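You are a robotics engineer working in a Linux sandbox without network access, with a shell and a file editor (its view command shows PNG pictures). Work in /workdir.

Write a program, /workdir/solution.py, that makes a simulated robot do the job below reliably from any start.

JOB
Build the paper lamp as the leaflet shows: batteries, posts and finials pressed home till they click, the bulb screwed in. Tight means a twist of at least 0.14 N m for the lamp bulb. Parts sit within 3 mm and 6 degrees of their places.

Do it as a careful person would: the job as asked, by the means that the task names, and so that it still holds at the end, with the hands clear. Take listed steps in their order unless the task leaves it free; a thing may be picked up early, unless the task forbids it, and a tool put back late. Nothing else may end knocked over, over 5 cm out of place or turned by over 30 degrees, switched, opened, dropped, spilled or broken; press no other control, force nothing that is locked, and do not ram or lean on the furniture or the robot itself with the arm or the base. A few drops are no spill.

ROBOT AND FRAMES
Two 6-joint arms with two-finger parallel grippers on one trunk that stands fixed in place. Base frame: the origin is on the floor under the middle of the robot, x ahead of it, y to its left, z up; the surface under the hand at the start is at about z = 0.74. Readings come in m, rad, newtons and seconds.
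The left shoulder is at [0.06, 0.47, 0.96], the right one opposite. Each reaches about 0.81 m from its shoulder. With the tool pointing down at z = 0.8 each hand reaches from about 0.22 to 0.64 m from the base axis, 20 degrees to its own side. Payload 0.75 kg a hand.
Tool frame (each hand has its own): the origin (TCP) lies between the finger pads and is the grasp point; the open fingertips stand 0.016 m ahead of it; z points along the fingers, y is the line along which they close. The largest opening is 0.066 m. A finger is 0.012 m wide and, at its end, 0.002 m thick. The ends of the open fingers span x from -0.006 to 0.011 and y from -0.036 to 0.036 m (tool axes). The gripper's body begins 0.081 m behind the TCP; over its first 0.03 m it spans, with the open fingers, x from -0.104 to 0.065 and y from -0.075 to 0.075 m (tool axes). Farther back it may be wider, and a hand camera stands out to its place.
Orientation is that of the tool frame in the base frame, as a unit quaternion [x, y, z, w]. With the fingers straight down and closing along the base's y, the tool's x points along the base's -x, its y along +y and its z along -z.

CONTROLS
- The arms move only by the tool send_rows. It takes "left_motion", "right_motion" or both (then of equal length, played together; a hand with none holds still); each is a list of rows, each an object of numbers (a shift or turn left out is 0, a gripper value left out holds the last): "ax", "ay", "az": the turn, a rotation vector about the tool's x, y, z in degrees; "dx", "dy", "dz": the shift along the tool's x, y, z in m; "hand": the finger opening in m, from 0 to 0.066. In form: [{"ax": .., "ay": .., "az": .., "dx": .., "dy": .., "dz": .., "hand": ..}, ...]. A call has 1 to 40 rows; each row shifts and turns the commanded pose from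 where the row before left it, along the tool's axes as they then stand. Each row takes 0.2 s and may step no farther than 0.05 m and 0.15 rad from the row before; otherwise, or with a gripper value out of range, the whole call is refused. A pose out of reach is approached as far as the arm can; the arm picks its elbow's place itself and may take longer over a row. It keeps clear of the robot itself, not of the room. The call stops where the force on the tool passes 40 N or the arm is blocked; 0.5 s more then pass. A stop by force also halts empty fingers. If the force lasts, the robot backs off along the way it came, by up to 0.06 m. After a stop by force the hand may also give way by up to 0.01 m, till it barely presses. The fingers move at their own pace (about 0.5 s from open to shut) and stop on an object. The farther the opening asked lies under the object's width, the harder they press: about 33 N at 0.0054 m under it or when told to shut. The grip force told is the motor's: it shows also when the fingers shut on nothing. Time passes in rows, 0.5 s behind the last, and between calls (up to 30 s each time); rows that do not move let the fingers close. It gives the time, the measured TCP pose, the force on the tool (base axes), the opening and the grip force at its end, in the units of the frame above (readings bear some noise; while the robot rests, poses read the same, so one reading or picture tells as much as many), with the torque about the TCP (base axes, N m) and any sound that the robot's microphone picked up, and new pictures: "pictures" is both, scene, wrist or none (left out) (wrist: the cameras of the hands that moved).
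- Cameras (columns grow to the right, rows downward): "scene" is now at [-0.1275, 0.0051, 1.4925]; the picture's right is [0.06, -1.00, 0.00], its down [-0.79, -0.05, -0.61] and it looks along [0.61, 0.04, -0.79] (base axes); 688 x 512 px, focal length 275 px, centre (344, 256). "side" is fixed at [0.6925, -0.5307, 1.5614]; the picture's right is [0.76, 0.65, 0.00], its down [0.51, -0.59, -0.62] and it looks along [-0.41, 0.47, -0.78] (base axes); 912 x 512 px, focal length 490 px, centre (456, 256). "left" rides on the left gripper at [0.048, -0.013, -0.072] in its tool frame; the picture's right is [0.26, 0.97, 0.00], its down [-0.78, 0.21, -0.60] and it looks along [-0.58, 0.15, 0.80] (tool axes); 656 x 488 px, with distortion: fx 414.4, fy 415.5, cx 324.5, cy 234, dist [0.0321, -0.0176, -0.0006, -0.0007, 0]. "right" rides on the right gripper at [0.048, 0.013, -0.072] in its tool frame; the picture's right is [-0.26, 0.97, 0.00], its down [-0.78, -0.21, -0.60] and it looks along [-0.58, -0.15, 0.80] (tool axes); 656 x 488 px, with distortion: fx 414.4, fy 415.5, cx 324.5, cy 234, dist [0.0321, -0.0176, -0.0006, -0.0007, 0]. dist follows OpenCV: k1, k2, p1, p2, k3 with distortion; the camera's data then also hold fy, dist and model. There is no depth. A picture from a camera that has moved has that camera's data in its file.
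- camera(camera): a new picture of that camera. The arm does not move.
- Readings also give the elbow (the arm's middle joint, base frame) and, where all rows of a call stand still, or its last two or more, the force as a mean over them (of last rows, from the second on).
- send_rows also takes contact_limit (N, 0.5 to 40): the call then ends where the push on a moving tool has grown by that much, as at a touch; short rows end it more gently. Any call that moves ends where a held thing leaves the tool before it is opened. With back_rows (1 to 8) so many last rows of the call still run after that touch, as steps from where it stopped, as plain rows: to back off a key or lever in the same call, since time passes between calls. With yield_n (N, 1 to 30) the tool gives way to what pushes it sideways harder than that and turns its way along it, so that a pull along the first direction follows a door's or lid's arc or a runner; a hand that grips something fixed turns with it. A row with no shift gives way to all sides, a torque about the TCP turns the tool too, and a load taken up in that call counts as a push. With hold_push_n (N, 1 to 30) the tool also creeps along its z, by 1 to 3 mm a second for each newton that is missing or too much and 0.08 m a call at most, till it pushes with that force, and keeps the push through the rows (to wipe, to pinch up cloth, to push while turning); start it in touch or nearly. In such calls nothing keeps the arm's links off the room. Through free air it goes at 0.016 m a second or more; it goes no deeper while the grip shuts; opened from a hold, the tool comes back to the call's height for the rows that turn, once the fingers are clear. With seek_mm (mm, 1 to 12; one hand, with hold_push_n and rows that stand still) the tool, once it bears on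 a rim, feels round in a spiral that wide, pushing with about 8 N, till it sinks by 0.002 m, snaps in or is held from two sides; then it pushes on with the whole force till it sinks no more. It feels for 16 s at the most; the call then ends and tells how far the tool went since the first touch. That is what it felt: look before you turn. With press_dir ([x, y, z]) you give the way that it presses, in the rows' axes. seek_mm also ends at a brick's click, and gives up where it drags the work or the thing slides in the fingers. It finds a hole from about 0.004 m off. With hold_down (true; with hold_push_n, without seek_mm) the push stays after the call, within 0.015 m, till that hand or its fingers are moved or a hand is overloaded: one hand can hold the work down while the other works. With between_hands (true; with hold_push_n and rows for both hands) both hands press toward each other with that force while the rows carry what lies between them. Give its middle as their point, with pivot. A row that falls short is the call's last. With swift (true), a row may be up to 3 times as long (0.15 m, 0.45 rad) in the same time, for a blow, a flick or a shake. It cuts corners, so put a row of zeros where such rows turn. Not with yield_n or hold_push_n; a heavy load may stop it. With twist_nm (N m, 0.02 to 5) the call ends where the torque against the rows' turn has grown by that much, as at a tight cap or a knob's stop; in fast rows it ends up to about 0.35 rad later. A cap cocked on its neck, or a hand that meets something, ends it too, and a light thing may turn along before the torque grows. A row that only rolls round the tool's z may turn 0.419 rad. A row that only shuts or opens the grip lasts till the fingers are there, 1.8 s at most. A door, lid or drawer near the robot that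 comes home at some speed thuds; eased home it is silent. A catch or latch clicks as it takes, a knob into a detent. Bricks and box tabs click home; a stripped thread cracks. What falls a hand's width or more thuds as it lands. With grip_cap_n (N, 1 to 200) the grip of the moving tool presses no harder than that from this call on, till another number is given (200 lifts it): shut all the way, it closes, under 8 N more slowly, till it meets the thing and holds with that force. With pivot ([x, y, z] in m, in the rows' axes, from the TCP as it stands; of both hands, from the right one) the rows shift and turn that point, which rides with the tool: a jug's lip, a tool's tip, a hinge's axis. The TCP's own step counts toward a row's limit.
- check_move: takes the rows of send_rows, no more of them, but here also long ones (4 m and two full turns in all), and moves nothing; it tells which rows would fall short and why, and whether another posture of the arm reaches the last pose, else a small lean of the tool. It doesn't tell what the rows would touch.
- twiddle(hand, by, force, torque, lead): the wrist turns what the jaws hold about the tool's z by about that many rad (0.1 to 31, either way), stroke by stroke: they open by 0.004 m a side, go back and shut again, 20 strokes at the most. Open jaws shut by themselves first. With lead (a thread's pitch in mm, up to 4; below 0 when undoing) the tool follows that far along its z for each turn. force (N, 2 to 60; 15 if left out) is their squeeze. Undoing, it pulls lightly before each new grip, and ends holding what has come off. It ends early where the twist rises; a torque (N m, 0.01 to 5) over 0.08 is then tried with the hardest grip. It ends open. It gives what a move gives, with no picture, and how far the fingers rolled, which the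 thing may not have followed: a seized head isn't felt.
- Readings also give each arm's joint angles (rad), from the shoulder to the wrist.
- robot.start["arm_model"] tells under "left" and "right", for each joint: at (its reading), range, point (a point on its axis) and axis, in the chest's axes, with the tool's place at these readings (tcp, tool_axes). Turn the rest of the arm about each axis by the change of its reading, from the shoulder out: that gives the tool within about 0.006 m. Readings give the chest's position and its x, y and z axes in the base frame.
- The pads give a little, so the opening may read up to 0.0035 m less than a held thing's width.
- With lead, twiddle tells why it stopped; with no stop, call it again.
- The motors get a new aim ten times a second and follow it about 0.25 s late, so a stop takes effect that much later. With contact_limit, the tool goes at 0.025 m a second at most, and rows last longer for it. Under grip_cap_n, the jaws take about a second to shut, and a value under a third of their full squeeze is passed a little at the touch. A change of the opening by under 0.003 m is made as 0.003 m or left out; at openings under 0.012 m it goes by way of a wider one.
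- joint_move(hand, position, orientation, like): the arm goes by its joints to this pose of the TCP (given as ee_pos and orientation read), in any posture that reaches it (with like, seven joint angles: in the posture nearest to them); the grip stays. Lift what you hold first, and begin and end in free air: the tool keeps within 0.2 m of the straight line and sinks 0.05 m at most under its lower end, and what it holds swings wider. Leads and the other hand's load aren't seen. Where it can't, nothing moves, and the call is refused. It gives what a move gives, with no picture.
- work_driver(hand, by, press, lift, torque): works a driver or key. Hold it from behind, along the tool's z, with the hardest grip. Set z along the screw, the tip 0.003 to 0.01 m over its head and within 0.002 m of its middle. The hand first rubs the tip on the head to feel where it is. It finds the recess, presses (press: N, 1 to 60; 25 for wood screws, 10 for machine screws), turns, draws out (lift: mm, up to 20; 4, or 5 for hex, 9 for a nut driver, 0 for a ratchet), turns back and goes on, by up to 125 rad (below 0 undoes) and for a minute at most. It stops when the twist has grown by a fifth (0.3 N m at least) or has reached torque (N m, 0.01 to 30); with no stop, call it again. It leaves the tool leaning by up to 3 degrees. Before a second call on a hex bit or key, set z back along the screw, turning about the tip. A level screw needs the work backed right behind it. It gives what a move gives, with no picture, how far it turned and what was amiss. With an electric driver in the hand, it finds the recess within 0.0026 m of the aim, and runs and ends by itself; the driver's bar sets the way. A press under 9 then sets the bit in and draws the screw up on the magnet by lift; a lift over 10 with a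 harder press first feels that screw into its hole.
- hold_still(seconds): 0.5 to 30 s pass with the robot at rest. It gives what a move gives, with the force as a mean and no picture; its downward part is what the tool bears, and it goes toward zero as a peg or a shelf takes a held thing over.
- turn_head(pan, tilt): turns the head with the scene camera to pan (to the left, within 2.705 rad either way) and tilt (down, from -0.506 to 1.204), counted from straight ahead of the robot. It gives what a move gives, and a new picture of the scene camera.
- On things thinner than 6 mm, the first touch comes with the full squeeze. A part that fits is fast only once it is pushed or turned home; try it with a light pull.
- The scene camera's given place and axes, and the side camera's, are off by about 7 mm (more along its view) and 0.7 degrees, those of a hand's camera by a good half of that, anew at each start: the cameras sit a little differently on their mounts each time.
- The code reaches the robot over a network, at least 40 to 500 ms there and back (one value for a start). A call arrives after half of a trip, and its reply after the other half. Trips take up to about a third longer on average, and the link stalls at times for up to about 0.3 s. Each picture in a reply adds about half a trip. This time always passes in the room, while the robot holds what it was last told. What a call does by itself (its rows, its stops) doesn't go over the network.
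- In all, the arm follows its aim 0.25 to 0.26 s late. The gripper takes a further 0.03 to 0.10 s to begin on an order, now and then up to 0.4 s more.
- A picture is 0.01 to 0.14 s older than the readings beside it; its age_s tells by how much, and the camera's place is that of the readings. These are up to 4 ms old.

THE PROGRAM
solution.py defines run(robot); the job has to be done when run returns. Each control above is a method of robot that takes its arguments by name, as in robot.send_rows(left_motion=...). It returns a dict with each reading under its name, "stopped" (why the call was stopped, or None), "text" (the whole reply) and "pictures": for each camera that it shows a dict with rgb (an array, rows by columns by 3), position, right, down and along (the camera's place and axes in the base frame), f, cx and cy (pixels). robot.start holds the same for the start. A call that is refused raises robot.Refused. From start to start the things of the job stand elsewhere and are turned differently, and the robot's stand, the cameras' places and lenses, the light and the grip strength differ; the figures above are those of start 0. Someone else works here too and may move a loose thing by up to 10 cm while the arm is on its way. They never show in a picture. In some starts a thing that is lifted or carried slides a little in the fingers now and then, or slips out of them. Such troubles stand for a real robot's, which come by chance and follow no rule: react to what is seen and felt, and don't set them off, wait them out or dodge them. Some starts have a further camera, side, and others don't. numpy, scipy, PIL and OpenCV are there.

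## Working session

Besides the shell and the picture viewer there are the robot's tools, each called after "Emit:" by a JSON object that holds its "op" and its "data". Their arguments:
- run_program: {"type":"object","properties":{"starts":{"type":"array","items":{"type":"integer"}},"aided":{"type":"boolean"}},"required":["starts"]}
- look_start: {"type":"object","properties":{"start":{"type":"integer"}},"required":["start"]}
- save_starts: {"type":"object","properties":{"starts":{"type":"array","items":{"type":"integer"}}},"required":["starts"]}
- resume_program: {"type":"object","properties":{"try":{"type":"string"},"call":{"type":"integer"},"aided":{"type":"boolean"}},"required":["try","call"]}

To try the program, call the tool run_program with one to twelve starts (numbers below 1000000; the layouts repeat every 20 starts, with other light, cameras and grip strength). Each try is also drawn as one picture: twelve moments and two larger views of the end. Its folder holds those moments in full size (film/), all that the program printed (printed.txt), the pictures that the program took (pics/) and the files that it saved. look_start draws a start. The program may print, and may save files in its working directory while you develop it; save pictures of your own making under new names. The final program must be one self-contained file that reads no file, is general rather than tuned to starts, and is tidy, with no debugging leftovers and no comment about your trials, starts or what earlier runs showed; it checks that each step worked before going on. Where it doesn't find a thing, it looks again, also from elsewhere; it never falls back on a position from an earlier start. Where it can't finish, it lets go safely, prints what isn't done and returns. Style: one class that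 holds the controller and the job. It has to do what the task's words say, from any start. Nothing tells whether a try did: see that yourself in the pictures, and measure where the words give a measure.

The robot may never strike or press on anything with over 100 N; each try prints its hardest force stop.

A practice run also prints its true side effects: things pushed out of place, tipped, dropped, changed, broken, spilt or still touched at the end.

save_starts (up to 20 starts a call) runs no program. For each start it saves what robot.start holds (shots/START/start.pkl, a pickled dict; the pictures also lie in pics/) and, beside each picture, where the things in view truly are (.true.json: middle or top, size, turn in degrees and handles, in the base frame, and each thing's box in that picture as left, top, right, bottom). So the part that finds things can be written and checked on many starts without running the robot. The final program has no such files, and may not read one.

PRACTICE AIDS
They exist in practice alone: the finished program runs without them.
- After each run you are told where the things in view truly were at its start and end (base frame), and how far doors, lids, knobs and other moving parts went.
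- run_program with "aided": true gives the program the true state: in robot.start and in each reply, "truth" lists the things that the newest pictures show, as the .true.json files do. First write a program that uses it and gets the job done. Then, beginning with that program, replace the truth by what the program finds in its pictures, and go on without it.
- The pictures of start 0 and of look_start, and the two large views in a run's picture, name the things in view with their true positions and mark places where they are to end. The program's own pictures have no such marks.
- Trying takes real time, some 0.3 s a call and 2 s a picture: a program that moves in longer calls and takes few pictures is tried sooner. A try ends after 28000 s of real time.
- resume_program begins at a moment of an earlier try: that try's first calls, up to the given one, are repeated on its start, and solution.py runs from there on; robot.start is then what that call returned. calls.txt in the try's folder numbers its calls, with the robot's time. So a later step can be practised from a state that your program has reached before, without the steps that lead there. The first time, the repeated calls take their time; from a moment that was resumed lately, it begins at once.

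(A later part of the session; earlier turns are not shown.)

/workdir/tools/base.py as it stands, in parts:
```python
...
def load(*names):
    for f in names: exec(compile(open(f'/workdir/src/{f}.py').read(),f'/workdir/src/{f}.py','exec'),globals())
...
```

View /workdir/v/a.png

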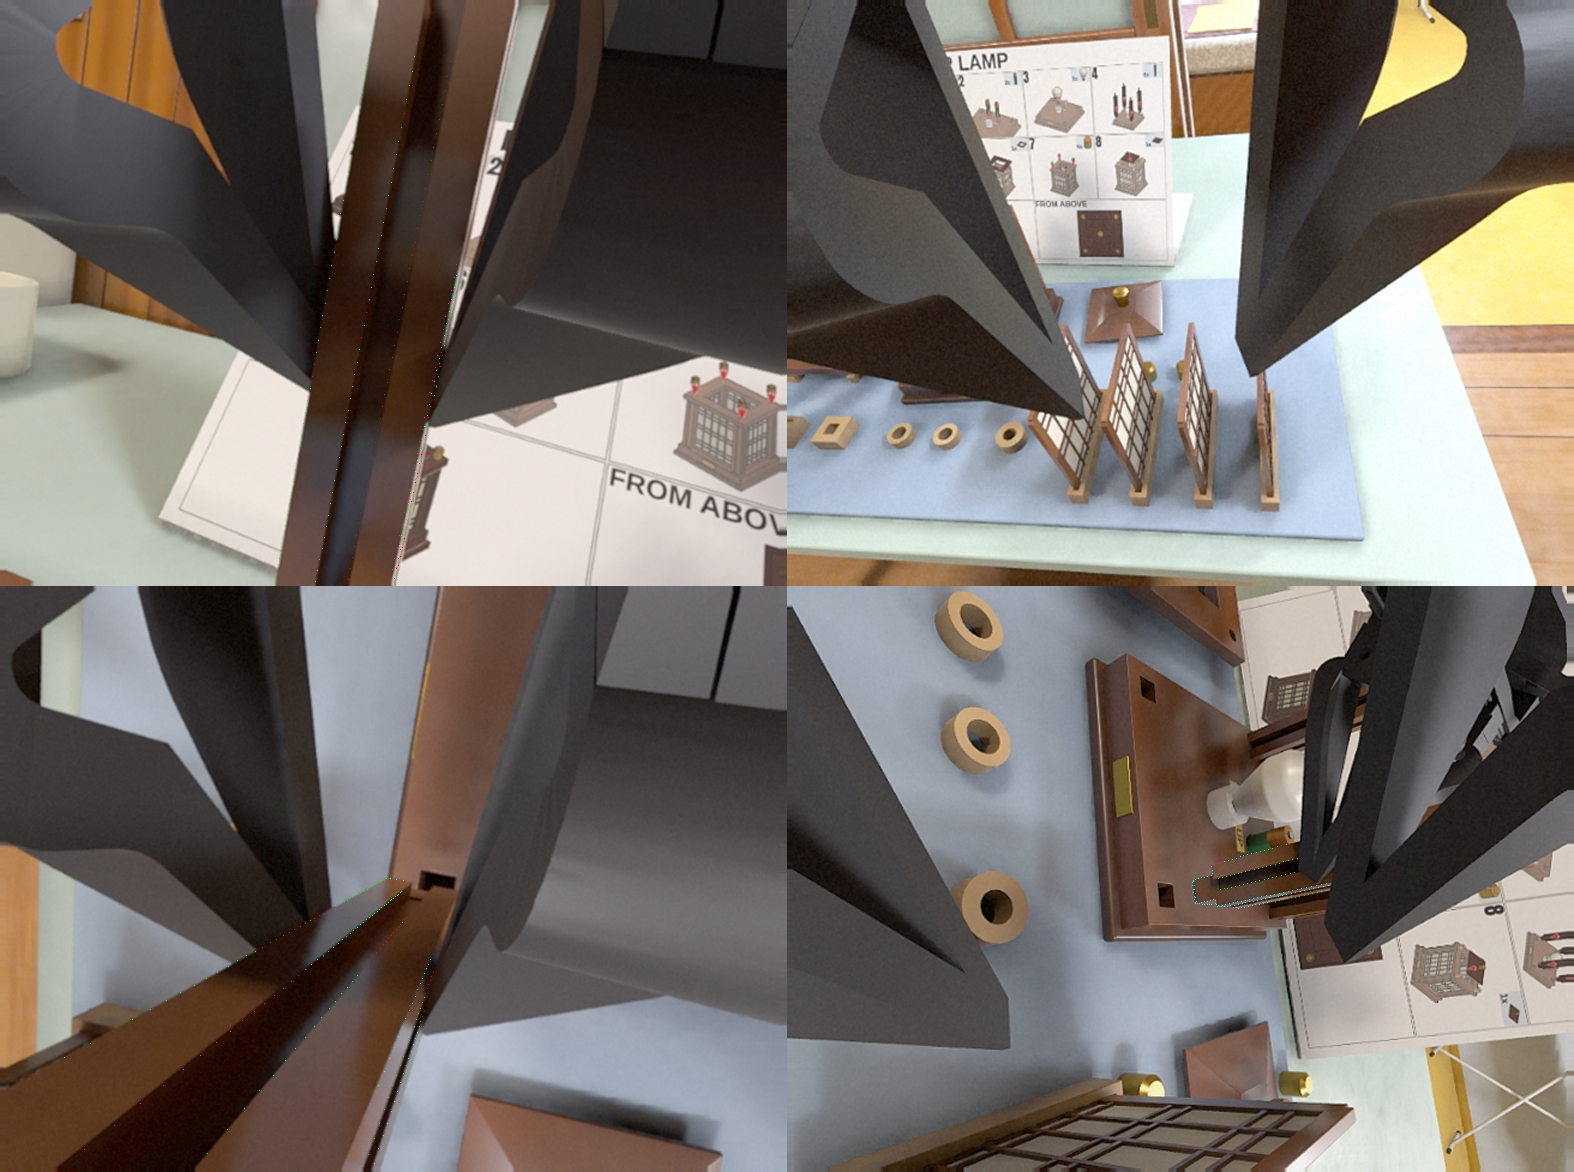

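```bash
cd /workdir && grep -c 'no observer' runs/015_start*/dev.txt | tr '\n' ' '; grep -c 'heard.*pop' runs/015_start*/dev.txt | tr '\n' ' '; grep -h -o 'heard.*' runs/015_start*/dev.txt | cut -c1-60 | sort | uniq -c; cat > /tmp/q.py <<'E'
import pickle,sys,numpy as np
np.set_printoptions(precision=1,suppress=True,linewidth=200)
s,a,b=sys.argv[1],int(sys.argv[2]),int(sys.argv[3])
for e in pickle.load(open(f'/workdir/runs/{s}/log.pkl','rb')):
    if 'n' in e and a<=e['n']<=b:
        h=e['h'];r=e['r']
        print(' ',e['n'],h,len(e['rows']),r['clock'],r[h+'_force'],r[h+'_wrist_torque'],r[h+'_grip_width'],np.array(r[h+'_ee_pos'])*1000,'dq',(e['q']-e['q0'])*1e3,'aim-q',(e['aim0']-e['q'])*1e3,r['stopped'] or '')
E
cp /tmp/q.py tools/moves.py; python3 tools/moves.py 015_start100 449 466; echo; for s in 108 109; do grep -n -B3 -A2 -E 'REPLY.*(stopped|blocked|force on)' runs/015_start$s/dev.txt | grep -v 'REPLY send_rows stops so far' | cut -c1-250; done
```

```text
runs/015_start100/dev.txt:0 runs/015_start101/dev.txt:0 runs/015_start103/dev.txt:0 runs/015_start105/dev.txt:1 runs/015_start107/dev.txt:0 runs/015_start108/dev.txt:0 runs/015_start109/dev.txt:0 runs/015_start117/dev.txt:1 runs/015_start100/dev.txt:1 runs/015_start101/dev.txt:0 runs/015_start103/dev.txt:0 runs/015_start105/dev.txt:0 runs/015_start107/dev.txt:0 runs/015_start108/dev.txt:0 runs/015_start109/dev.txt:0 runs/015_start117/dev.txt:0       1 heard: pop
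     48 heard: snap
      8 heard: snap|stops so far: 1, the hardest at 40 N
      4 heard: snap|stops so far: 2, the hardest at 40 N
  449 left 10 714.0 [-7.6, 15.7, 10.1] [0.19, 0.19, 0.27] 0.0192 [406.1 -70.3 856.7] dq [ -2.8  -2.9  33.3 -31.2 -27.3  28.1] aim-q [ -4.7  15.9 -16.2   6.3  -3.2  -3.3] 
  452 left 6 716.7 [-3.4, 15.1, 6.3] [-0.12, -0.3, -0.25] 0.0192 [404.9 -68.3 846.2] dq [-7.   0.2 19.1 25.3 -7.9  4.2] aim-q [  6.8   6.7 -11.8  11.5   5.7  -4.2] 
  453 left 1 717.5 [4.9, -12.1, -1.9] [0.07, 0.07, 0.07] 0.0192 [404.8 -68.2 846.2] dq [ 0.5 -0.6  2.2 -2.8 -0.6  3. ] aim-q [ -0.5 -30.7  -8.2  -1.5  -0.7  -3. ] 
  456 left 3 719.5 [-8.1, 15.7, 6.5] [0.46, -0.03, 0.28] 0.0192 [408.7 -68.5 841.3] dq [-20.   -4.3   1.4  50.8 -21.4 -47.8] aim-q [ -1.9   3.6 -27.6   9.3  -2.3  -5.8] 
  459 left 6 722.1 [6.6, -7.7, 20.7] [0.12, -0.56, -0.23] 0.019 [408.9 -68.5 840.1] dq [ -7.6 -14.7  24.1  14.9 -13.8   6.3] aim-q [ 7.5 54.7 -4.8 70.3 13.6 -6.3] 
  460 left 2 723.1 [3.0, -7.4, -1.7] [0.03, 0.1, -0.15] 0.019 [408.9 -68.3 840.2] dq [-0.5 -2.5  4.4 -0.  -3.3  2. ] aim-q [  0.5 -29.  -10.3  -4.    1.7  -2. ] 
  463 left 1 724.8 [-8.8, 26.5, 0.2] [-0.03, -0.01, -0.29] 0.019 [409.2 -68.6 843. ] dq [ -3.4 -14.3  16.4  -0.2  -1.7   0.1] aim-q [  3.4 -17.3 -22.4  -3.9   0.   -0.1] 
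  464 left 2 725.9 [-2.8, 7.2, 1.2] [0.24, 0.11, 0.28] 0.034 [408.3 -69.9 843.7] dq [ 1.9 -0.2 -1.6  0.1 -1.4  0. ] aim-q [  1.5 -17.  -20.8  -3.9   1.5  -0.1] 
  465 left 5 727.5 [9.3, -25.9, -5.3] [-0.21, -0.02, -0.31] 0.034 [379.6 -69.4 874.1] dq [ 47.2 -99.9  92.3  -1.3  29.7  31. ] aim-q [  2.  -44.2 -15.5   3.9  13.6  -6.5] 

247-[332 694] closed 0.0385
248-[332 694] SETBACK there is no room to turn the bulb
249-[332 694] CHECKPOINT 332 call 332
707-[788 1424] misfit finial [ 0.1 -1.7  1.9] [26.  7. 11.]
708-[788 1424] misfit finial [ 0.1 -1.7  1.9] [26.  7. 11.]
709-[788 1424] misfit finial [ 0.1 -1.7  1.9] [26.  7. 11.]
711-[789 1427] pressed 12 [4.6, 3.9, 0.3] [-0.15, 0.21, 0.01] False
--
726-[800 1436] see 211 l [-0.1, 0.0, -0.0, 0.1, -0.0, 0.1] r [0.1, 0.0, 0.1, -0.1, 0.1, -0.1] 0.75/427 finial 0.81/57 [0.0, 0.1, 0.0, 6.6, -0.4, -0.0]
727-[800 1436] misfit finial [-0.2  0.   3.5] [81. 28. 11.]
729-[801 1439] pressed 25.2 [-4.8, -4.3, -3.4] [-0.03, 0.11, 0.01] False
```

```bash
cd /workdir; wc -l src/*.py; cat build.sh; cat src/core.py
```

```text
   580 src/core.py
    70 src/dev.py
    15 src/draw.py
    18 src/exp1.py
    31 src/exp10.py
    17 src/exp11.py
    36 src/exp2.py
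    26 src/exp3.py
   128 src/exp4.py
    19 src/exp5.py
    82 src/exp6.py
    26 src/exp7.py
    14 src/exp8.py
    17 src/exp9.py
    60 src/explib.py
     1 src/full.py
   623 src/job.py
   180 src/kin.py
    50 src/kin0.py
   206 src/model.py
    38 src/model0.py
    24 src/shapes0.py
    12 src/t1.py
   345 src/vision.py
   325 src/vision0.py
    48 src/ways.py
  2991 total
#!/bin/bash
# build.sh exp -> solution.py with dev harness
cd /workdir/src; cat kin.py vision.py model.py ways.py core.py $( [ -f job.py ] && echo job.py ) draw.py dev.py $(for f in "$@"; do echo $f.py; done) > ../solution.py; python3 -c "import ast;ast.parse(open('../solution.py').read())"


# ---------------------------------------------------------------- the controller and the job

TABLE_HEIGHT = 0.749
ROOT, ZERO, FLEX, WOBBLE = slice(0, 6), slice(6, 12), slice(12, 15), slice(15, 21)
WOBBLE_SIGMAS = np.array([0.0005] * 3 + [0.002] * 3)
FIT_FLOOR = np.array([0.0001] * 3 + [0.0007] * 3)
SURVEY = [(-0.03, 0.05, 0.33, 0.7, 1.0), (0, 0, 0.25, 1.5, 0.9), (0, 0, 0.25, 0.0, 0.8), (-0.15, 0, 0.28, 0.4, 1.3),
          (-0.15, 0.25, 0.33, 0.0, 1.45), (-0.02, 0.25, 0.3, -0.5, 1.1), (-0.02, 0.33, 0.3, 1.0, 1.1)]
MEETING_PLACES = [(x, y, z) for x in (-0.16, -0.08) for y in (-0.06, 0.04) for z in (0.08, 0.16, 0.24)]
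PARKED = np.array([0.75, -0.45, 1.75, 0.0, 1.65, 0.4])


def camera_pose(picture):
    u, _, vt = np.linalg.svd(np.array([picture['right'], picture['down'], picture['along']]).T)
    return pose(u @ vt, picture['position'])


class LampBuilder:
    def __init__(self, robot):
        self.robot = robot
        self.rng = np.random.default_rng(0)
        self.covariance = np.zeros((0, 0))
        self.frames = []
        self.stand = shift(-0.5, 0, -TABLE_HEIGHT)
        self.arms = self.left, self.right = [self.make_arm(name) for name in SIDE]
        self.fixtures = [node(model=GROUND), node(model=HOLDERS)]
        self.parts = []
        self.base = None
        self.clicked = False
        self.setbacks = 0
        self.berth = 0.018
        self.take_readings(robot.start)

    # ------------------------------------------------------------ what is known, and how well

    def enlist(self, covariance):
        """Makes room in the filter for further unknowns and tells where they are."""
        slot = len(self.covariance) + np.arange(len(covariance))
        self.covariance = np.pad(self.covariance, (0, len(slot)))
        self.covariance[np.ix_(slot, slot)] = covariance
        return slot

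    def doubt(self, frame, covariance):
        """Forgets how well the place of a frame was known."""
        if frame.slot is None:
            frame.slot = self.enlist(covariance)
            self.frames.append(frame)
        self.covariance[frame.slot] = self.covariance[:, frame.slot] = 0
        self.covariance[np.ix_(frame.slot, frame.slot)] = covariance + 1e-10 * np.eye(6)

    def loosen(self, frame, covariance):
        """Allows for a frame having moved a little."""
        self.covariance[np.ix_(frame.slot, frame.slot)] += covariance

    def make_arm(self, name):
        start, side = self.robot.start, SIDE[name]
        build = start['arm_model'][name]
        shoulder = shift(*np.add(start['chest position'], build['point'][1]))
        read = pose(Rotation.from_quat(start[name + '_orientation']).as_matrix(), start[name + '_ee_pos'])
        read[:3, :3] = forward(side, np.delete(build['at'], 2))[:3, :3]
        mount = inverse(read) @ camera_pose(start['pictures'][name])
        tool = node(model=GRIPPER)
        arm = Record(name=name, side=side, shoulder=shoulder, mount=mount, tool=tool, camera=node(mount.copy(), tool),
                     fingers=[node(parent=tool, model=one) for one in FINGERS], errors=np.zeros(21), held=None, course=[],
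                     joints=np.delete(build['at'], 2), aim=np.delete(build['at'], 2), anchored=False, width=OPEN,
                     learnt=np.zeros((2, 6)), grips=None, stuck=0)
        arm.slot = self.enlist(variances([0.014, 0.014, 0.005], [0.008, 0.008, 0.012], [0.018, 0.01, 0.01, 0.04, 0.025, 0.03],
                                         [0.003, 0.01, 0.01], WOBBLE_SIGMAS))
        self.doubt(arm.camera, variances([0.0035] * 3, [0.006] * 3))
        return arm

    def root(self, arm):
        return self.stand @ arm.shoulder @ nudge(arm.errors[ROOT])

    def joint_errors(self, arm, q):
        return arm.errors[ZERO] + np.r_[0, 0, arm.errors[FLEX] * weight_torques(arm.side, q)[2:5], 0]

    def tool_at(self, arm, q):
        """Where the tool truly is when the joints read so."""
        return self.root(arm) @ forward(arm.side, q + self.joint_errors(arm, q)) @ nudge(arm.errors[WOBBLE])

    def joints_for(self, arm, T):
        """What the joints read when the tool truly is there."""
        true = backward(arm.side, inverse(self.root(arm)) @ T @ inverse(nudge(arm.errors[WOBBLE])))
        read = true - self.joint_errors(arm, true - arm.errors[ZERO])
        return read if true[2] > ELBOW_OFFSET + 0.05 else np.r_[read[:2], 0, read[3:]]

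    def set_joints(self, arm, q):
        """Takes a new reading of the joints; what was learnt of the tool's small local error fades with the way."""
        kept = np.exp(-np.abs(q - arm.joints).max() / 0.5 - 0.02)
        slot = arm.slot[WOBBLE]
        arm.errors[WOBBLE] *= kept
        self.covariance[slot] *= kept
        self.covariance[:, slot] *= kept
        self.covariance[slot, slot] += (1 - kept ** 2) * WOBBLE_SIGMAS ** 2
        arm.joints = q
        arm.tool.T = self.tool_at(arm, q)

    def listen(self, reply):
        for line in reply.get('text', '').splitlines():
            for sound in line.partition('heard:')[2].replace(',', ' ').split():
                self.clicked = 'snap' in sound or 'click' in sound or (self.clicked and 'pop' not in sound)

    def take_readings(self, reply):
        self.listen(reply)
        for arm in self.arms:
            q = np.delete(reply[arm.name + '_joint angles'], 2)
            miss = reply[arm.name + '_ee_pos'] - (arm.shoulder @ forward(arm.side, q))[:3, 3]
            J = jacobian(arm.side, q)[:3]
            self.set_joints(arm, q + J.T @ np.linalg.solve(J @ J.T + 0.003 * np.eye(3), miss))
            arm.width = reply[arm.name + '_grip_width']
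            for side, one in zip((-1, 1), arm.fingers):
                one.T = shift(0, side * arm.width / 2, 0)

    def sensitivity(self, free):
        """How a step of each of these frames follows from the filter's unknowns."""
        G = np.zeros((6 * len(free), len(self.covariance)))
        for k, frame in enumerate(free):
            rows = G[6 * k:6 * k + 6]
            arm = next((arm for arm in self.arms if arm.tool is frame), None)
            if arm is None:
                rows[:, frame.slot] = np.eye(6)
                continue
            q = arm.joints + self.joint_errors(arm, arm.joints)
            T = forward(arm.side, q)
            J = adjoint(pose(T[:3, :3].T)) @ jacobian(arm.side, q)
            rows[:, arm.slot] = np.c_[adjoint(inverse(T)), J, (J * weight_torques(arm.side, q))[:, 2:5], np.eye(6)]
        return G

    def uncertainty(self, free):
        G = self.sensitivity(free)
        return G @ self.covariance @ G.T

    def absorb(self, free, start, posterior):
        """Takes a fit of the free frames, begun at these poses, into the filter."""
        G = self.sensitivity(free)
        prior, unit = G @ self.covariance @ G.T, np.eye(len(G))
        step = np.concatenate([offset(T, frame.T) for T, frame in zip(start, free)])
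        information = np.linalg.inv(posterior) - np.linalg.inv(prior)
        floor = np.linalg.inv(unit + information * np.tile(FIT_FLOOR, len(free)) ** 2)
        gain = self.covariance @ G.T @ np.linalg.inv(unit + floor @ information @ prior) @ floor
        change = gain @ np.linalg.solve(posterior, step)
        self.covariance -= gain @ information @ G @ self.covariance
        self.covariance = (self.covariance + self.covariance.T) / 2
        for T, frame in zip(start, free):
            frame.T = T
        for frame in self.frames:
            frame.T = frame.T @ nudge(change[frame.slot])
        for arm in self.arms:
            arm.errors += change[arm.slot]
            arm.tool.T = self.tool_at(arm, arm.joints)

    def holder(self, part):
        return next((arm for arm in self.arms if arm.held is part), None)

    def add_part(self, kind, T, covariance, loose=False):
        part = node(T, model=kind)
        vars(part).update(loose=loose, origin=T, astray=False, clicked=False, pushes=0, done=False)
        self.doubt(part, covariance)
        self.parts.append(part)
        return part

    def resting_doubt(self, kind, T, across, turn):
        """The covariance of a part that rests on something level."""
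        A = adjoint(inverse(T) @ pose(at=apply(T, kind.heart)))
        return A @ variances(across, across, 0.001, 0.04, 0.04, turn) @ A.T

    def pad_doubt(self, part, slide, turn, across=0.0001, twist=0.002):
        """The covariance of a part that may have slid and turned between the pads."""
        A = adjoint(inverse(part.T) @ shift(*PAD))
        return A @ variances(slide, across, slide, twist, turn, twist) @ A.T

    # ------------------------------------------------------------ seeing

    def bodies(self):
        return self.fixtures + self.parts + [body for arm in self.arms for body in (arm.tool, *arm.fingers)]

    def snap(self, arm):
        reply = self.robot.camera(camera=arm.name)
        self.listen(reply)
        picture = reply['pictures'][arm.name]
        self.set_joints(arm, backward(arm.side, inverse(arm.shoulder) @ camera_pose(picture) @ inverse(arm.mount)))
        view = make_view(picture, arm.camera)
        view.arm = arm
        return view

    def scene(self, view, traced, without=None):
        return view, [body for body in self.bodies() if body is not view.arm.tool and body is not without], traced

    def refit(self, scenes, free, sought=(), least=0.4, reaches=(6, 4, 2.5)):
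        """Fits the free frames to the scenes, and keeps the fit if the pictures bear it out.

        Each of sought is a frame that may be far off, with the bodies by which it is found."""
        start, covariance = [frame.T.copy() for frame in free], self.uncertainty(free)
        for frame, marks in sought:
            sights = [edges(view, shown, [body for body in shown if marks(body)]) for view, shown, _ in scenes]
            search(sights, [frame], self.uncertainty([frame]), self.rng)
        result = fit(scenes, free, start, covariance, reaches)
        result.good = support(result)[0] > least
        if result.good:
            self.absorb(free, start, result.covariance)
        else:
            for T, frame in zip(start, free):
                frame.T = T
        return result

    def register(self, views, focus=()):
        """Improves the places of the hands and the parts by these views; those in focus may be far off."""
        landmarks = self.fixtures + [part for part in self.parts if not self.holder(part) and not among(part, focus)]
        sought = [(view.arm.tool, lambda body: among(body, landmarks)) for view in views
                  if np.diag(self.uncertainty([view.arm.tool]))[3:].max() > 0.006 ** 2]
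        sought += [(part, lambda body, part=part: body is part) for part in focus]
        scenes = [self.scene(view, self.fixtures + self.parts + self.other(view.arm).fingers) for view in views]
        return self.refit(scenes, [arm.tool for arm in self.arms] + [view.camera for view in views] + self.parts, sought)

    def measure_mount(self, arm):
        """Finds how the camera sits on the hand from the outlines of the fingers at several openings."""
        scenes = []
        for width in (0.02, 0.04, OPEN):
            self.send(arm, [{'hand': width}])
            fingers = [node(one.T, arm.tool, one.model) for one in arm.fingers]
            scenes.append((self.snap(arm), fingers, fingers))
        for _ in range(4):
            result = self.refit(scenes, [arm.camera], [(arm.camera, lambda body: True)], 0.7, (10, 6, 4, 2.5))
            if result.good:
                break
        return result

    def look(self, *arms, focus=()):
        return self.register([self.snap(arm) for arm in arms], focus)

    @staticmethod
    def borne_out(result, part, least):
        share, amount = support(result, [part])
        return result.good and share > least and amount > 6

    def wanted(self):
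        return [kind for kind, count in STOCK if sum(part.model is kind for part in self.parts) < count]

    def landing(self, eye, ray):
        """Where a line of sight passes just over the base, the mat or the table, and the height of that ground."""
        for ground, middle, half in ((BASE_TOP, self.base.T, (0.076, 0.076)), (0.0, shift(-0.07, 0, 0), (0.17, 0.41))):
            spot = eye + ray * (ground + 0.01 - eye[2]) / min(ray[2], -1e-6)
            if (np.abs(apply(inverse(middle), spot)[:2]) < half).all():
                return spot, ground
        return spot, TABLE_TOP

    def balance(self, view):
        """Sets the view's white balance by the mat. Gives a grid of pixels, and the model's material and body at each."""
        grid = np.stack(np.meshgrid(*(np.arange(1.0, n - 1, 3) for n in view.size)), -1)
        bodies = self.scene(view, [])[1]
        _, material, _, owner = (a.reshape(*grid.shape[:2], -1)[..., 0] for a in cast(view, bodies, grid.reshape(-1, 2)))
        mat = material == MATERIAL['mat']
        view.balance = np.median(sample(view.tone, grid)[mat], 0) if mat.sum() > 300 else None
        return grid, material, owner

    def discover(self, view):
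        """Seeks the missing parts in patches of their colour that the model does not explain."""
        C = placed(view.camera)
        for kind in self.wanted():
            grid, material, owner = self.balance(view)
            if view.balance is None:
                return
            on_base = (owner == len(self.fixtures)) & (material == MATERIAL['wood']) & (kind.colour != 'wood')
            mask = unlikeness(view, grid).argmin(-1) == MATERIAL[kind.colour]
            mask &= on_base | np.isin(material, (MATERIAL['mat'], MATERIAL['table']))
            mask = cv2.morphologyEx(mask.astype(np.uint8), cv2.MORPH_OPEN, np.ones((2, 2), np.uint8), anchor=(0, 0))
            _, _, stats, middles = cv2.connectedComponentsWithStats(mask)
            for area, middle in sorted(zip(stats[1:, 4], middles[1:] * 3 + 2.5), key=lambda patch: -patch[0])[:12]:
                ray = C[:3, :3] @ np.r_[(middle - view.centre) / view.f, 1]
                spot, _ = self.landing(C[:3, 3], ray)
                size = area * (3 * (spot - C[:3, 3]) @ C[:3, 2] / view.f[0]) ** 2 / kind.area
                if -0.3 < spot[0] < 0.16 and -0.55 < spot[1] < 0.45 and 0.25 < size < 2.5 and among(kind, self.wanted()):
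< truncated lines 307-350 >
... = self.guesses(view, kind, apply(part.T, kind.heart) - eye, part)
        same = max([guess.merit for guess in guesses if guess.T[:3, 2] @ part.T[:3, 2] > 0.8], default=0)
        if not guesses[0].sure or guesses[0].merit < 1.02 * same:
            return False
        part.T = guesses[0].T
        self.doubt(part, self.resting_doubt(kind, part.T, 0.0015, 0.05))
        return True

    def note(self, *things):
        pass

    def note_play(self, *things):
        pass

    def fit_kit(self, picture):
        """The kit's pose in the robot's frame as the head camera's picture shows it, and how well that is borne out."""
        kit = node(shift(0.5, 0, TABLE_HEIGHT))
        view = make_view(picture, node(camera_pose(picture)))
        layout = [node(T, kit, kind) for kind, T in [(GROUND, pose()), (HOLDERS, pose())] + LAYOUT]
        hands = [node(inverse(self.stand) @ placed(body), None, body.model) for body in self.bodies()[len(self.fixtures):]]
        seen = edges(view, layout, layout)
        pick = self.rng.choice(np.flatnonzero(seen.differs), 300)
        points = np.array([apply(layout[body].T, point) for body, point in zip(seen.body[pick], seen.local[pick])])
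        places = np.stack(np.meshgrid(np.arange(0.3, 0.71, 0.012), np.arange(-0.25, 0.25, 0.012), TABLE_HEIGHT), -1).reshape(-1, 3)
        tone, trials = cv2.GaussianBlur(view.tone, (0, 0), 1.5), []
        for turn in np.arange(-0.45, 0.46, 0.05):
            uv = pixels(view, apply(inverse(view.camera.T), places[:, None] + points @ rz(turn).T))
            scores = contrast(tone, uv, seen, pick, 3).mean(1)
            trials.append((scores.max(), pose(rz(turn), places[scores.argmax()])))
        kit.T = max(trials, key=lambda trial: trial[0])[1]
        free, start = [kit, view.camera], [kit.T.copy(), view.camera.T.copy()]
        covariance = variances([0.02, 0.02, 0.005, 1e-4, 1e-4, 0.05], [0.005, 0.005, 0.008], [0.01] * 3)
        search([edges(view, layout + hands, layout)], free, covariance, self.rng)
        share, _ = support(fit([(view, layout + hands, layout)], free, start, covariance, reaches=(3, 2.5, 2)))
        self.note('kit', kit.T[:3, 3], share)
        return kit.T, share

    def locate_kit(self):
        """Finds the kit with the head camera, and so the robot's place in the kit's frame."""
        fits = [self.fit_kit(self.robot.camera(camera='scene')['pictures']['scene'])]
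        for pan, tilt in ((0.0, 1.0), (0.3, 0.85), (-0.3, 0.85)):
            if fits[-1][1] < 0.68:
                fits.append(self.fit_kit(self.robot.turn_head(pan=pan, tilt=tilt)['pictures']['scene']))
        kit, share = max(fits, key=lambda found: found[1])
        if share < 0.5:
            raise RuntimeError('the kit is not in sight')
        self.stand = inverse(kit)
        for kind, T in LAYOUT:
            self.add_part(kind, T.copy(), variances(kind.play))
        self.base = self.parts[0]
        for arm in self.arms:
            arm.tool.T = self.tool_at(arm, arm.joints)

    # ------------------------------------------------------------ moving

    def play(self, arm, path, width=None, rest=0, force=0.0, free=True):
        """Sends the arm through these joint readings, aiming past each by what weight and friction take.

        The force (one for all, or one for each step) is pressed straight down with. In free air a stop is a
        setback, and the miss of a slow move is learnt."""
        aim, reached, lag, way, rows = arm.aim, arm.joints, arm.aim - arm.joints, np.zeros(6), []
        arm.learnt *= np.exp(-2 * np.abs(path[-1] - reached).max())
        for q, push in zip(path, np.broadcast_to(force, len(path))):
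            low, high = lags(arm.side, q) + arm.learnt
            load, step = -push * jacobian(arm.side, q)[2] / STIFFNESS, q - reached
            going = (np.abs(step) > WORTH_TURNING_BACK) | (step * way > 0)
            way, reached = np.where(going, np.sign(step), way), np.where(going, q, reached)
            lag = np.clip((low + high) / 2 + load if push else lag, low, high)
            lag = np.where(going, np.where(way > 0, high, low), lag)
            rows += rows_between(arm.side, aim, reached + lag + load)
            aim = reached + lag + load
        rows += [{} for _ in range(rest)]
        if width is not None:
            rows[0]['hand'] = float(width)
        arm.aim = aim
        self.note_play(arm, path, free)
        reply = self.send(arm, rows)
        if free and reply['stopped']:
            raise RuntimeError(f'the {arm.name} arm was stopped')
        if free and rest:
            arm.learnt = np.clip(arm.learnt + 0.3 * (reached - arm.joints) * [way < 0, way > 0], -0.006, 0.006)
        return reply

    def send(self, arm, rows, **options):
        for first in range(0, len(rows), 40):
            try:
                reply = self.robot.send_rows(**{arm.name + '_motion': rows[first:first + 40]}, pictures='none', **options)
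            except self.robot.Refused:
                arm.aim, arm.anchored = arm.joints, False
                raise
            self.take_readings(reply)
            short = 'out of reach' in reply['text']
            if short or reply['stopped'] or 'is now the measured one' in reply['text']:
                arm.aim, arm.anchored = arm.joints, False
                self.berth += 0.005 * ("robot's body" in reply['text'])
                if short:
                    raise RuntimeError(f'the {arm.name} arm fell short')
                break
        return reply

    def anchor(self, arm):
        """Sets the robot's aim outright, so that the rows, which only tell steps, go on from a known pose."""
        T = arm.shoulder @ forward(arm.side, arm.aim)
        with suppress(self.robot.Refused):
            self.take_readings(self.robot.joint_move(
                hand=arm.name, position=T[:3, 3].tolist(), orientation=Rotation.from_matrix(T[:3, :3]).as_quat().tolist(),
                like=np.insert(arm.aim, 2, 0).tolist()))
            arm.anchored = True

    def relax(self, arm):
        """Takes all push off the arm, so that it neither presses nor creeps."""
        aim, arm.aim = arm.aim, arm.joints + lags(arm.side, arm.joints).mean(0)
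        self.send(arm, rows_between(arm.side, aim, arm.aim))

    def line(self, arm, start, goal, step=0.01):
        """Joint readings along a straight way of the tool."""
        turn, way = offset(start, goal)[3:], goal[:3, 3] - start[:3, 3]
        count = int(max(np.linalg.norm(way), 0.12 * np.linalg.norm(turn)) / step + 1)
        path = np.array([self.joints_for(arm, pose(start[:3, :3] @ expm(turn * t), start[:3, 3] + way * t))
                         for t in np.linspace(0, 1, count + 1)])
        if min(map(slack, path[1:])) < -0.04 or np.abs(np.diff(path, axis=0)).max() > 0.6:
            raise RuntimeError('a straight way is out of reach')
        return path[1:]

    def glide(self, arm, *goals, step=0.01, **options):
        return self.play(arm, np.vstack([self.line(arm, *leg, step) for leg in zip((arm.tool.T, *goals), goals)]), **options)

    def settle(self, arm, goal):
        """Moves the tool till its pads are near enough to their goal."""
        for tolerance in (0.0012, 0.0015, 0.002):
            self.glide(arm, goal, rest=1)
            if np.linalg.norm((apply(goal, PAD) - apply(arm.tool.T, PAD)) * [1, 1, 0.8]) < tolerance:
                break

    def surroundings(self, arm, without=(), other_arm=True):
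        other = self.other(arm)
        things = [(placed(body), body.model.boxes) for body in self.fixtures + self.parts
                  if not among(body, without) and body is not arm.held and (other_arm or body is not other.held)]
        things.append((LEAFLET, [box(0.02, 0, 0.18, 0.04, 0.5, 0.4)]))
        things.append((self.root(arm) @ inverse(arm.shoulder) @ shift(self.berth, 0, self.berth), [PLATFORM]))
        if other_arm:
            for T, q in [(other.tool.T, other.joints)] + [(T, self.joints_for(other, T)) for T in other.course]:
                things += hand_boxes(T, other.width)
                things += [(pose(at=middle), [box(0, 0, 0, 0.1, 0.1, 0.1, 0.05)]) for middle in self.forearm(other, q)]
        return obstacles(things)

    def other(self, arm):
        return self.left if arm is self.right else self.right

    def forearm(self, arm, q):
        points = apply(self.root(arm), chain(arm.side, q + arm.errors[ZERO])[1])
        return np.linspace(points[2], points[3], 7)

    def skin(self, arm, width=None):
        """Spheres on the fingers and on what they hold, in the tool's frame."""
        spheres = [fingers_skin(arm.width if width is None else width)]
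        if arm.held is not None:
            spheres.append(moved(arm.held.T, shell(arm.held.model.boxes, 0.012)))
        return np.vstack(spheres)

    def clearance(self, arm, q, things, skin, T=None):
        T = self.tool_at(arm, q) if T is None else T
        return min(gap(moved(T, skin), things), gap(moved(T, GRIPPER_SKIN), things),
                   gap(np.c_[self.forearm(arm, q), np.full(7, 0.04)], things))

    def route(self, arm, goal, things, skin):
        """Joint readings that lead clear of things to the goal, closer together where the way is narrow."""
        start = arm.joints
        ends = [(self.tool_at(arm, q)[:3, 3], self.clearance(arm, q, things, skin)) for q in (start, goal)]

        def leg(a, b, margin):
            span = max(np.linalg.norm(jacobian(arm.side, q)[:3] @ (b - a)) + 0.12 * np.abs(b - a)[3:].sum() for q in (a, b))
            span = max(span, 0.33 * np.linalg.norm(offset(forward(arm.side, a), forward(arm.side, b))[3:]), 1e-6)
            path, t, room = [], 0.0, self.clearance(arm, a, things, skin)
            while t < 1:
                t = min(t + np.clip(0.9 * room, 0.006, 0.045) / span, 1.0)
                path.append(a + t * (b - a))
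                T = self.tool_at(arm, path[-1])
                room = self.clearance(arm, path[-1], things, skin, T)
                if room < min(margin, *(0.8 * least - 0.001 + 0.1 * np.linalg.norm(T[:3, 3] - at) for at, least in ends)):
                    return None
            return path

        def raised(q, height):
            T = shift(0, 0, height) @ self.tool_at(arm, q)
            inward = (self.root(arm)[:3, 3] - T[:3, 3]) * [1, 1, 0]
            options = (self.joints_for(arm, shift(*(k * inward)) @ T) for k in (0, 0.03, 0.07, 0.12, 0.2))
            return next((via for via in options if slack(via) > 0), q)

        def follow(corners, margin):
            path = []
            for a, b in zip(corners, corners[1:]):
                steps = leg(a, b, margin)
                if steps is None:
                    return None
                path += steps + steps[-1:]
            return path[:-1]

        def detours(margin):
            yield [start, goal]
            for height in (0.03, 0.06, 0.1, 0.15, 0.2):
                a, b = raised(start, height), raised(goal, height)
                yield from ([start, b, goal], [start, a, goal], [start, a, b, goal])
            trees = [[start]], [[goal]]
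            for turn in range(160):
                tree, facing = trees[turn % 2], trees[1 - turn % 2]
                way = tree[int(len(tree) * self.rng.random() ** 0.5)]
                via = raised(way[-1], self.rng.uniform(0, 0.06))
                via = via + self.rng.uniform(0, 0.6) * (PARKED - via) + self.rng.normal(0, 0.3 * self.rng.random(), 6)
                if slack(via) > 0 and leg(way[-1], via, margin):
                    tree.append(way + [via])
                    rest = min(facing, key=lambda other: np.abs(other[-1] - via)[:3].sum())
                    if leg(via, rest[-1], margin):
                        yield (tree[-1] + rest[::-1])[::-1 if turn % 2 else 1]

        paths = (follow(corners, margin) for margin in (0.025, 0.01) for corners in detours(margin))
        return next((path for path in paths if path is not None), None)

    def travel(self, arm, goal, width=None):
        """Takes the arm through free air to these joint readings, with the other arm out of the way if need be."""
        skin = self.skin(arm) if width is None else np.vstack([self.skin(arm), self.skin(arm, width)])
        things, other = self.surroundings(arm), self.other(arm)
        movable = not other.course and np.abs(other.joints - PARKED).max() > 0.1 and goal is not PARKED
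        blocked = movable and self.clearance(arm, goal, things, skin) < min(
            0.012, self.clearance(arm, goal, self.surroundings(arm, other_arm=False), skin) - 1e-6)
        path = None if blocked else self.route(arm, goal, things, skin)
        if path is None and movable:
            self.travel(other, PARKED)
            path = self.route(arm, goal, self.surroundings(arm), skin)
        if path is None:
            raise RuntimeError('no free way for the arm')
        self.play(arm, path, width)
        if not arm.anchored:
            self.anchor(arm)

    def vantage(self, arm, points, distance, liking, without=()):
        """Joint readings from which the arm's camera sees these points, in the direction that is liked best."""
        target, options = np.mean(points, 0), []
        wrist, shoulder = apply(inverse(arm.camera.T), (0, 0, -HAND)), self.root(arm)[:3, 3]
        for heading, pitch, roll, farther in self.rng.uniform((-np.pi, 0.05, -np.pi, 0), (np.pi, 1.55, np.pi, 1), (6000, 4)):
            axes = rz(heading) @ ry(np.pi / 2 + pitch) @ rz(roll)
            eye = target - distance * (1 + farther ** 2) * axes[:, 2]
            if np.linalg.norm(eye + axes @ wrist - shoulder) < UPPER_ARM + FOREARM - 0.008:
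                options.append((liking(axes[:, 2]) - 0.6 * farther ** 2, pose(axes, eye) @ inverse(arm.camera.T)))
            if len(options) == 700:
                break
        options = [(merit, T, self.joints_for(arm, T)) for merit, T in options]
        options = [(merit - 0.06 * np.abs(q - arm.joints).sum(), T, q) for merit, T, q in options if slack(q) > 0.06]
        things, skin, best = self.surroundings(arm, other_arm=bool(self.other(arm).course)), self.skin(arm, OPEN), None
        bodies = [body for body in self.bodies() if not rides_on(body, arm.tool) and not among(body, without)]
        for merit, T, q in sorted(options, key=lambda option: -option[0]):
            if best is not None and merit < best[0]:
                break
            if self.clearance(arm, q, things, skin) > 0.025:
                view = Record(camera=node(T @ arm.camera.T), f=np.full(2, 400.0), centre=np.full(2, 240.0), size=np.full(2, 480))
                ahead = apply(inverse(view.camera.T), points)
                merit -= 3 * np.mean(cast(view, bodies, pixels(view, ahead))[0] < ahead[:, 2] - 0.004)
                if best is None or merit > best[0]:
                    best = merit, q
        if best is None:
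            raise RuntimeError('no place to look from')
        return best[1]
```

```bash
cd /workdir; sed -n 235,290p src/core.py
```

```text
    def borne_out(result, part, least):
        share, amount = support(result, [part])
        return result.good and share > least and amount > 6

    def wanted(self):
        return [kind for kind, count in STOCK if sum(part.model is kind for part in self.parts) < count]

    def landing(self, eye, ray):
        """Where a line of sight passes just over the base, the mat or the table, and the height of that ground."""
        for ground, middle, half in ((BASE_TOP, self.base.T, (0.076, 0.076)), (0.0, shift(-0.07, 0, 0), (0.17, 0.41))):
            spot = eye + ray * (ground + 0.01 - eye[2]) / min(ray[2], -1e-6)
            if (np.abs(apply(inverse(middle), spot)[:2]) < half).all():
                return spot, ground
        return spot, TABLE_TOP

    def balance(self, view):
        """Sets the view's white balance by the mat. Gives a grid of pixels, and the model's material and body at each."""
        grid = np.stack(np.meshgrid(*(np.arange(1.0, n - 1, 3) for n in view.size)), -1)
        bodies = self.scene(view, [])[1]
        _, material, _, owner = (a.reshape(*grid.shape[:2], -1)[..., 0] for a in cast(view, bodies, grid.reshape(-1, 2)))
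        mat = material == MATERIAL['mat']
        view.balance = np.median(sample(view.tone, grid)[mat], 0) if mat.sum() > 300 else None
        return grid, material, owner

    def discover(self, view):
        """Seeks the missing parts in patches of their colour that the model does not explain."""
        C = placed(view.camera)
        for kind in self.wanted():
            grid, material, owner = self.balance(view)
            if view.balance is None:
                return
            on_base = (owner == len(self.fixtures)) & (material == MATERIAL['wood']) & (kind.colour != 'wood')
            mask = unlikeness(view, grid).argmin(-1) == MATERIAL[kind.colour]
            mask &= on_base | np.isin(material, (MATERIAL['mat'], MATERIAL['table']))
            mask = cv2.morphologyEx(mask.astype(np.uint8), cv2.MORPH_OPEN, np.ones((2, 2), np.uint8), anchor=(0, 0))
            _, _, stats, middles = cv2.connectedComponentsWithStats(mask)
            for area, middle in sorted(zip(stats[1:, 4], middles[1:] * 3 + 2.5), key=lambda patch: -patch[0])[:12]:
                ray = C[:3, :3] @ np.r_[(middle - view.centre) / view.f, 1]
                spot, _ = self.landing(C[:3, 3], ray)
                size = area * (3 * (spot - C[:3, 3]) @ C[:3, 2] / view.f[0]) ** 2 / kind.area
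                if -0.3 < spot[0] < 0.16 and -0.55 < spot[1] < 0.45 and 0.25 < size < 2.5 and among(kind, self.wanted()):
                    best = self.guesses(view, kind, ray)[0]
                    if best.sure:
                        self.add_part(kind, best.T, self.resting_doubt(kind, best.T, 0.0015, 0.05), loose=True)

    def guesses(self, view, kind, ray, without=None):
        """A part fitted to the picture in each way of resting on this line of sight, the best first."""
        bodies, eye, found = self.scene(view, [], without)[1], placed(view.camera)[:3, 3], []
        spot, ground = self.landing(eye, ray)
        patch = surround(view, bodies, spot, kind.radius + 0.012)
        for R, height, turns in kind.rests:
            heart = eye + ray * (ground + height - eye[2]) / ray[2]

            def trial(x):
                return node(pose(rz(x[2]) @ R, heart + [x[0], x[1], 0]) @ shift(*-np.array(kind.heart)), model=kind)
```

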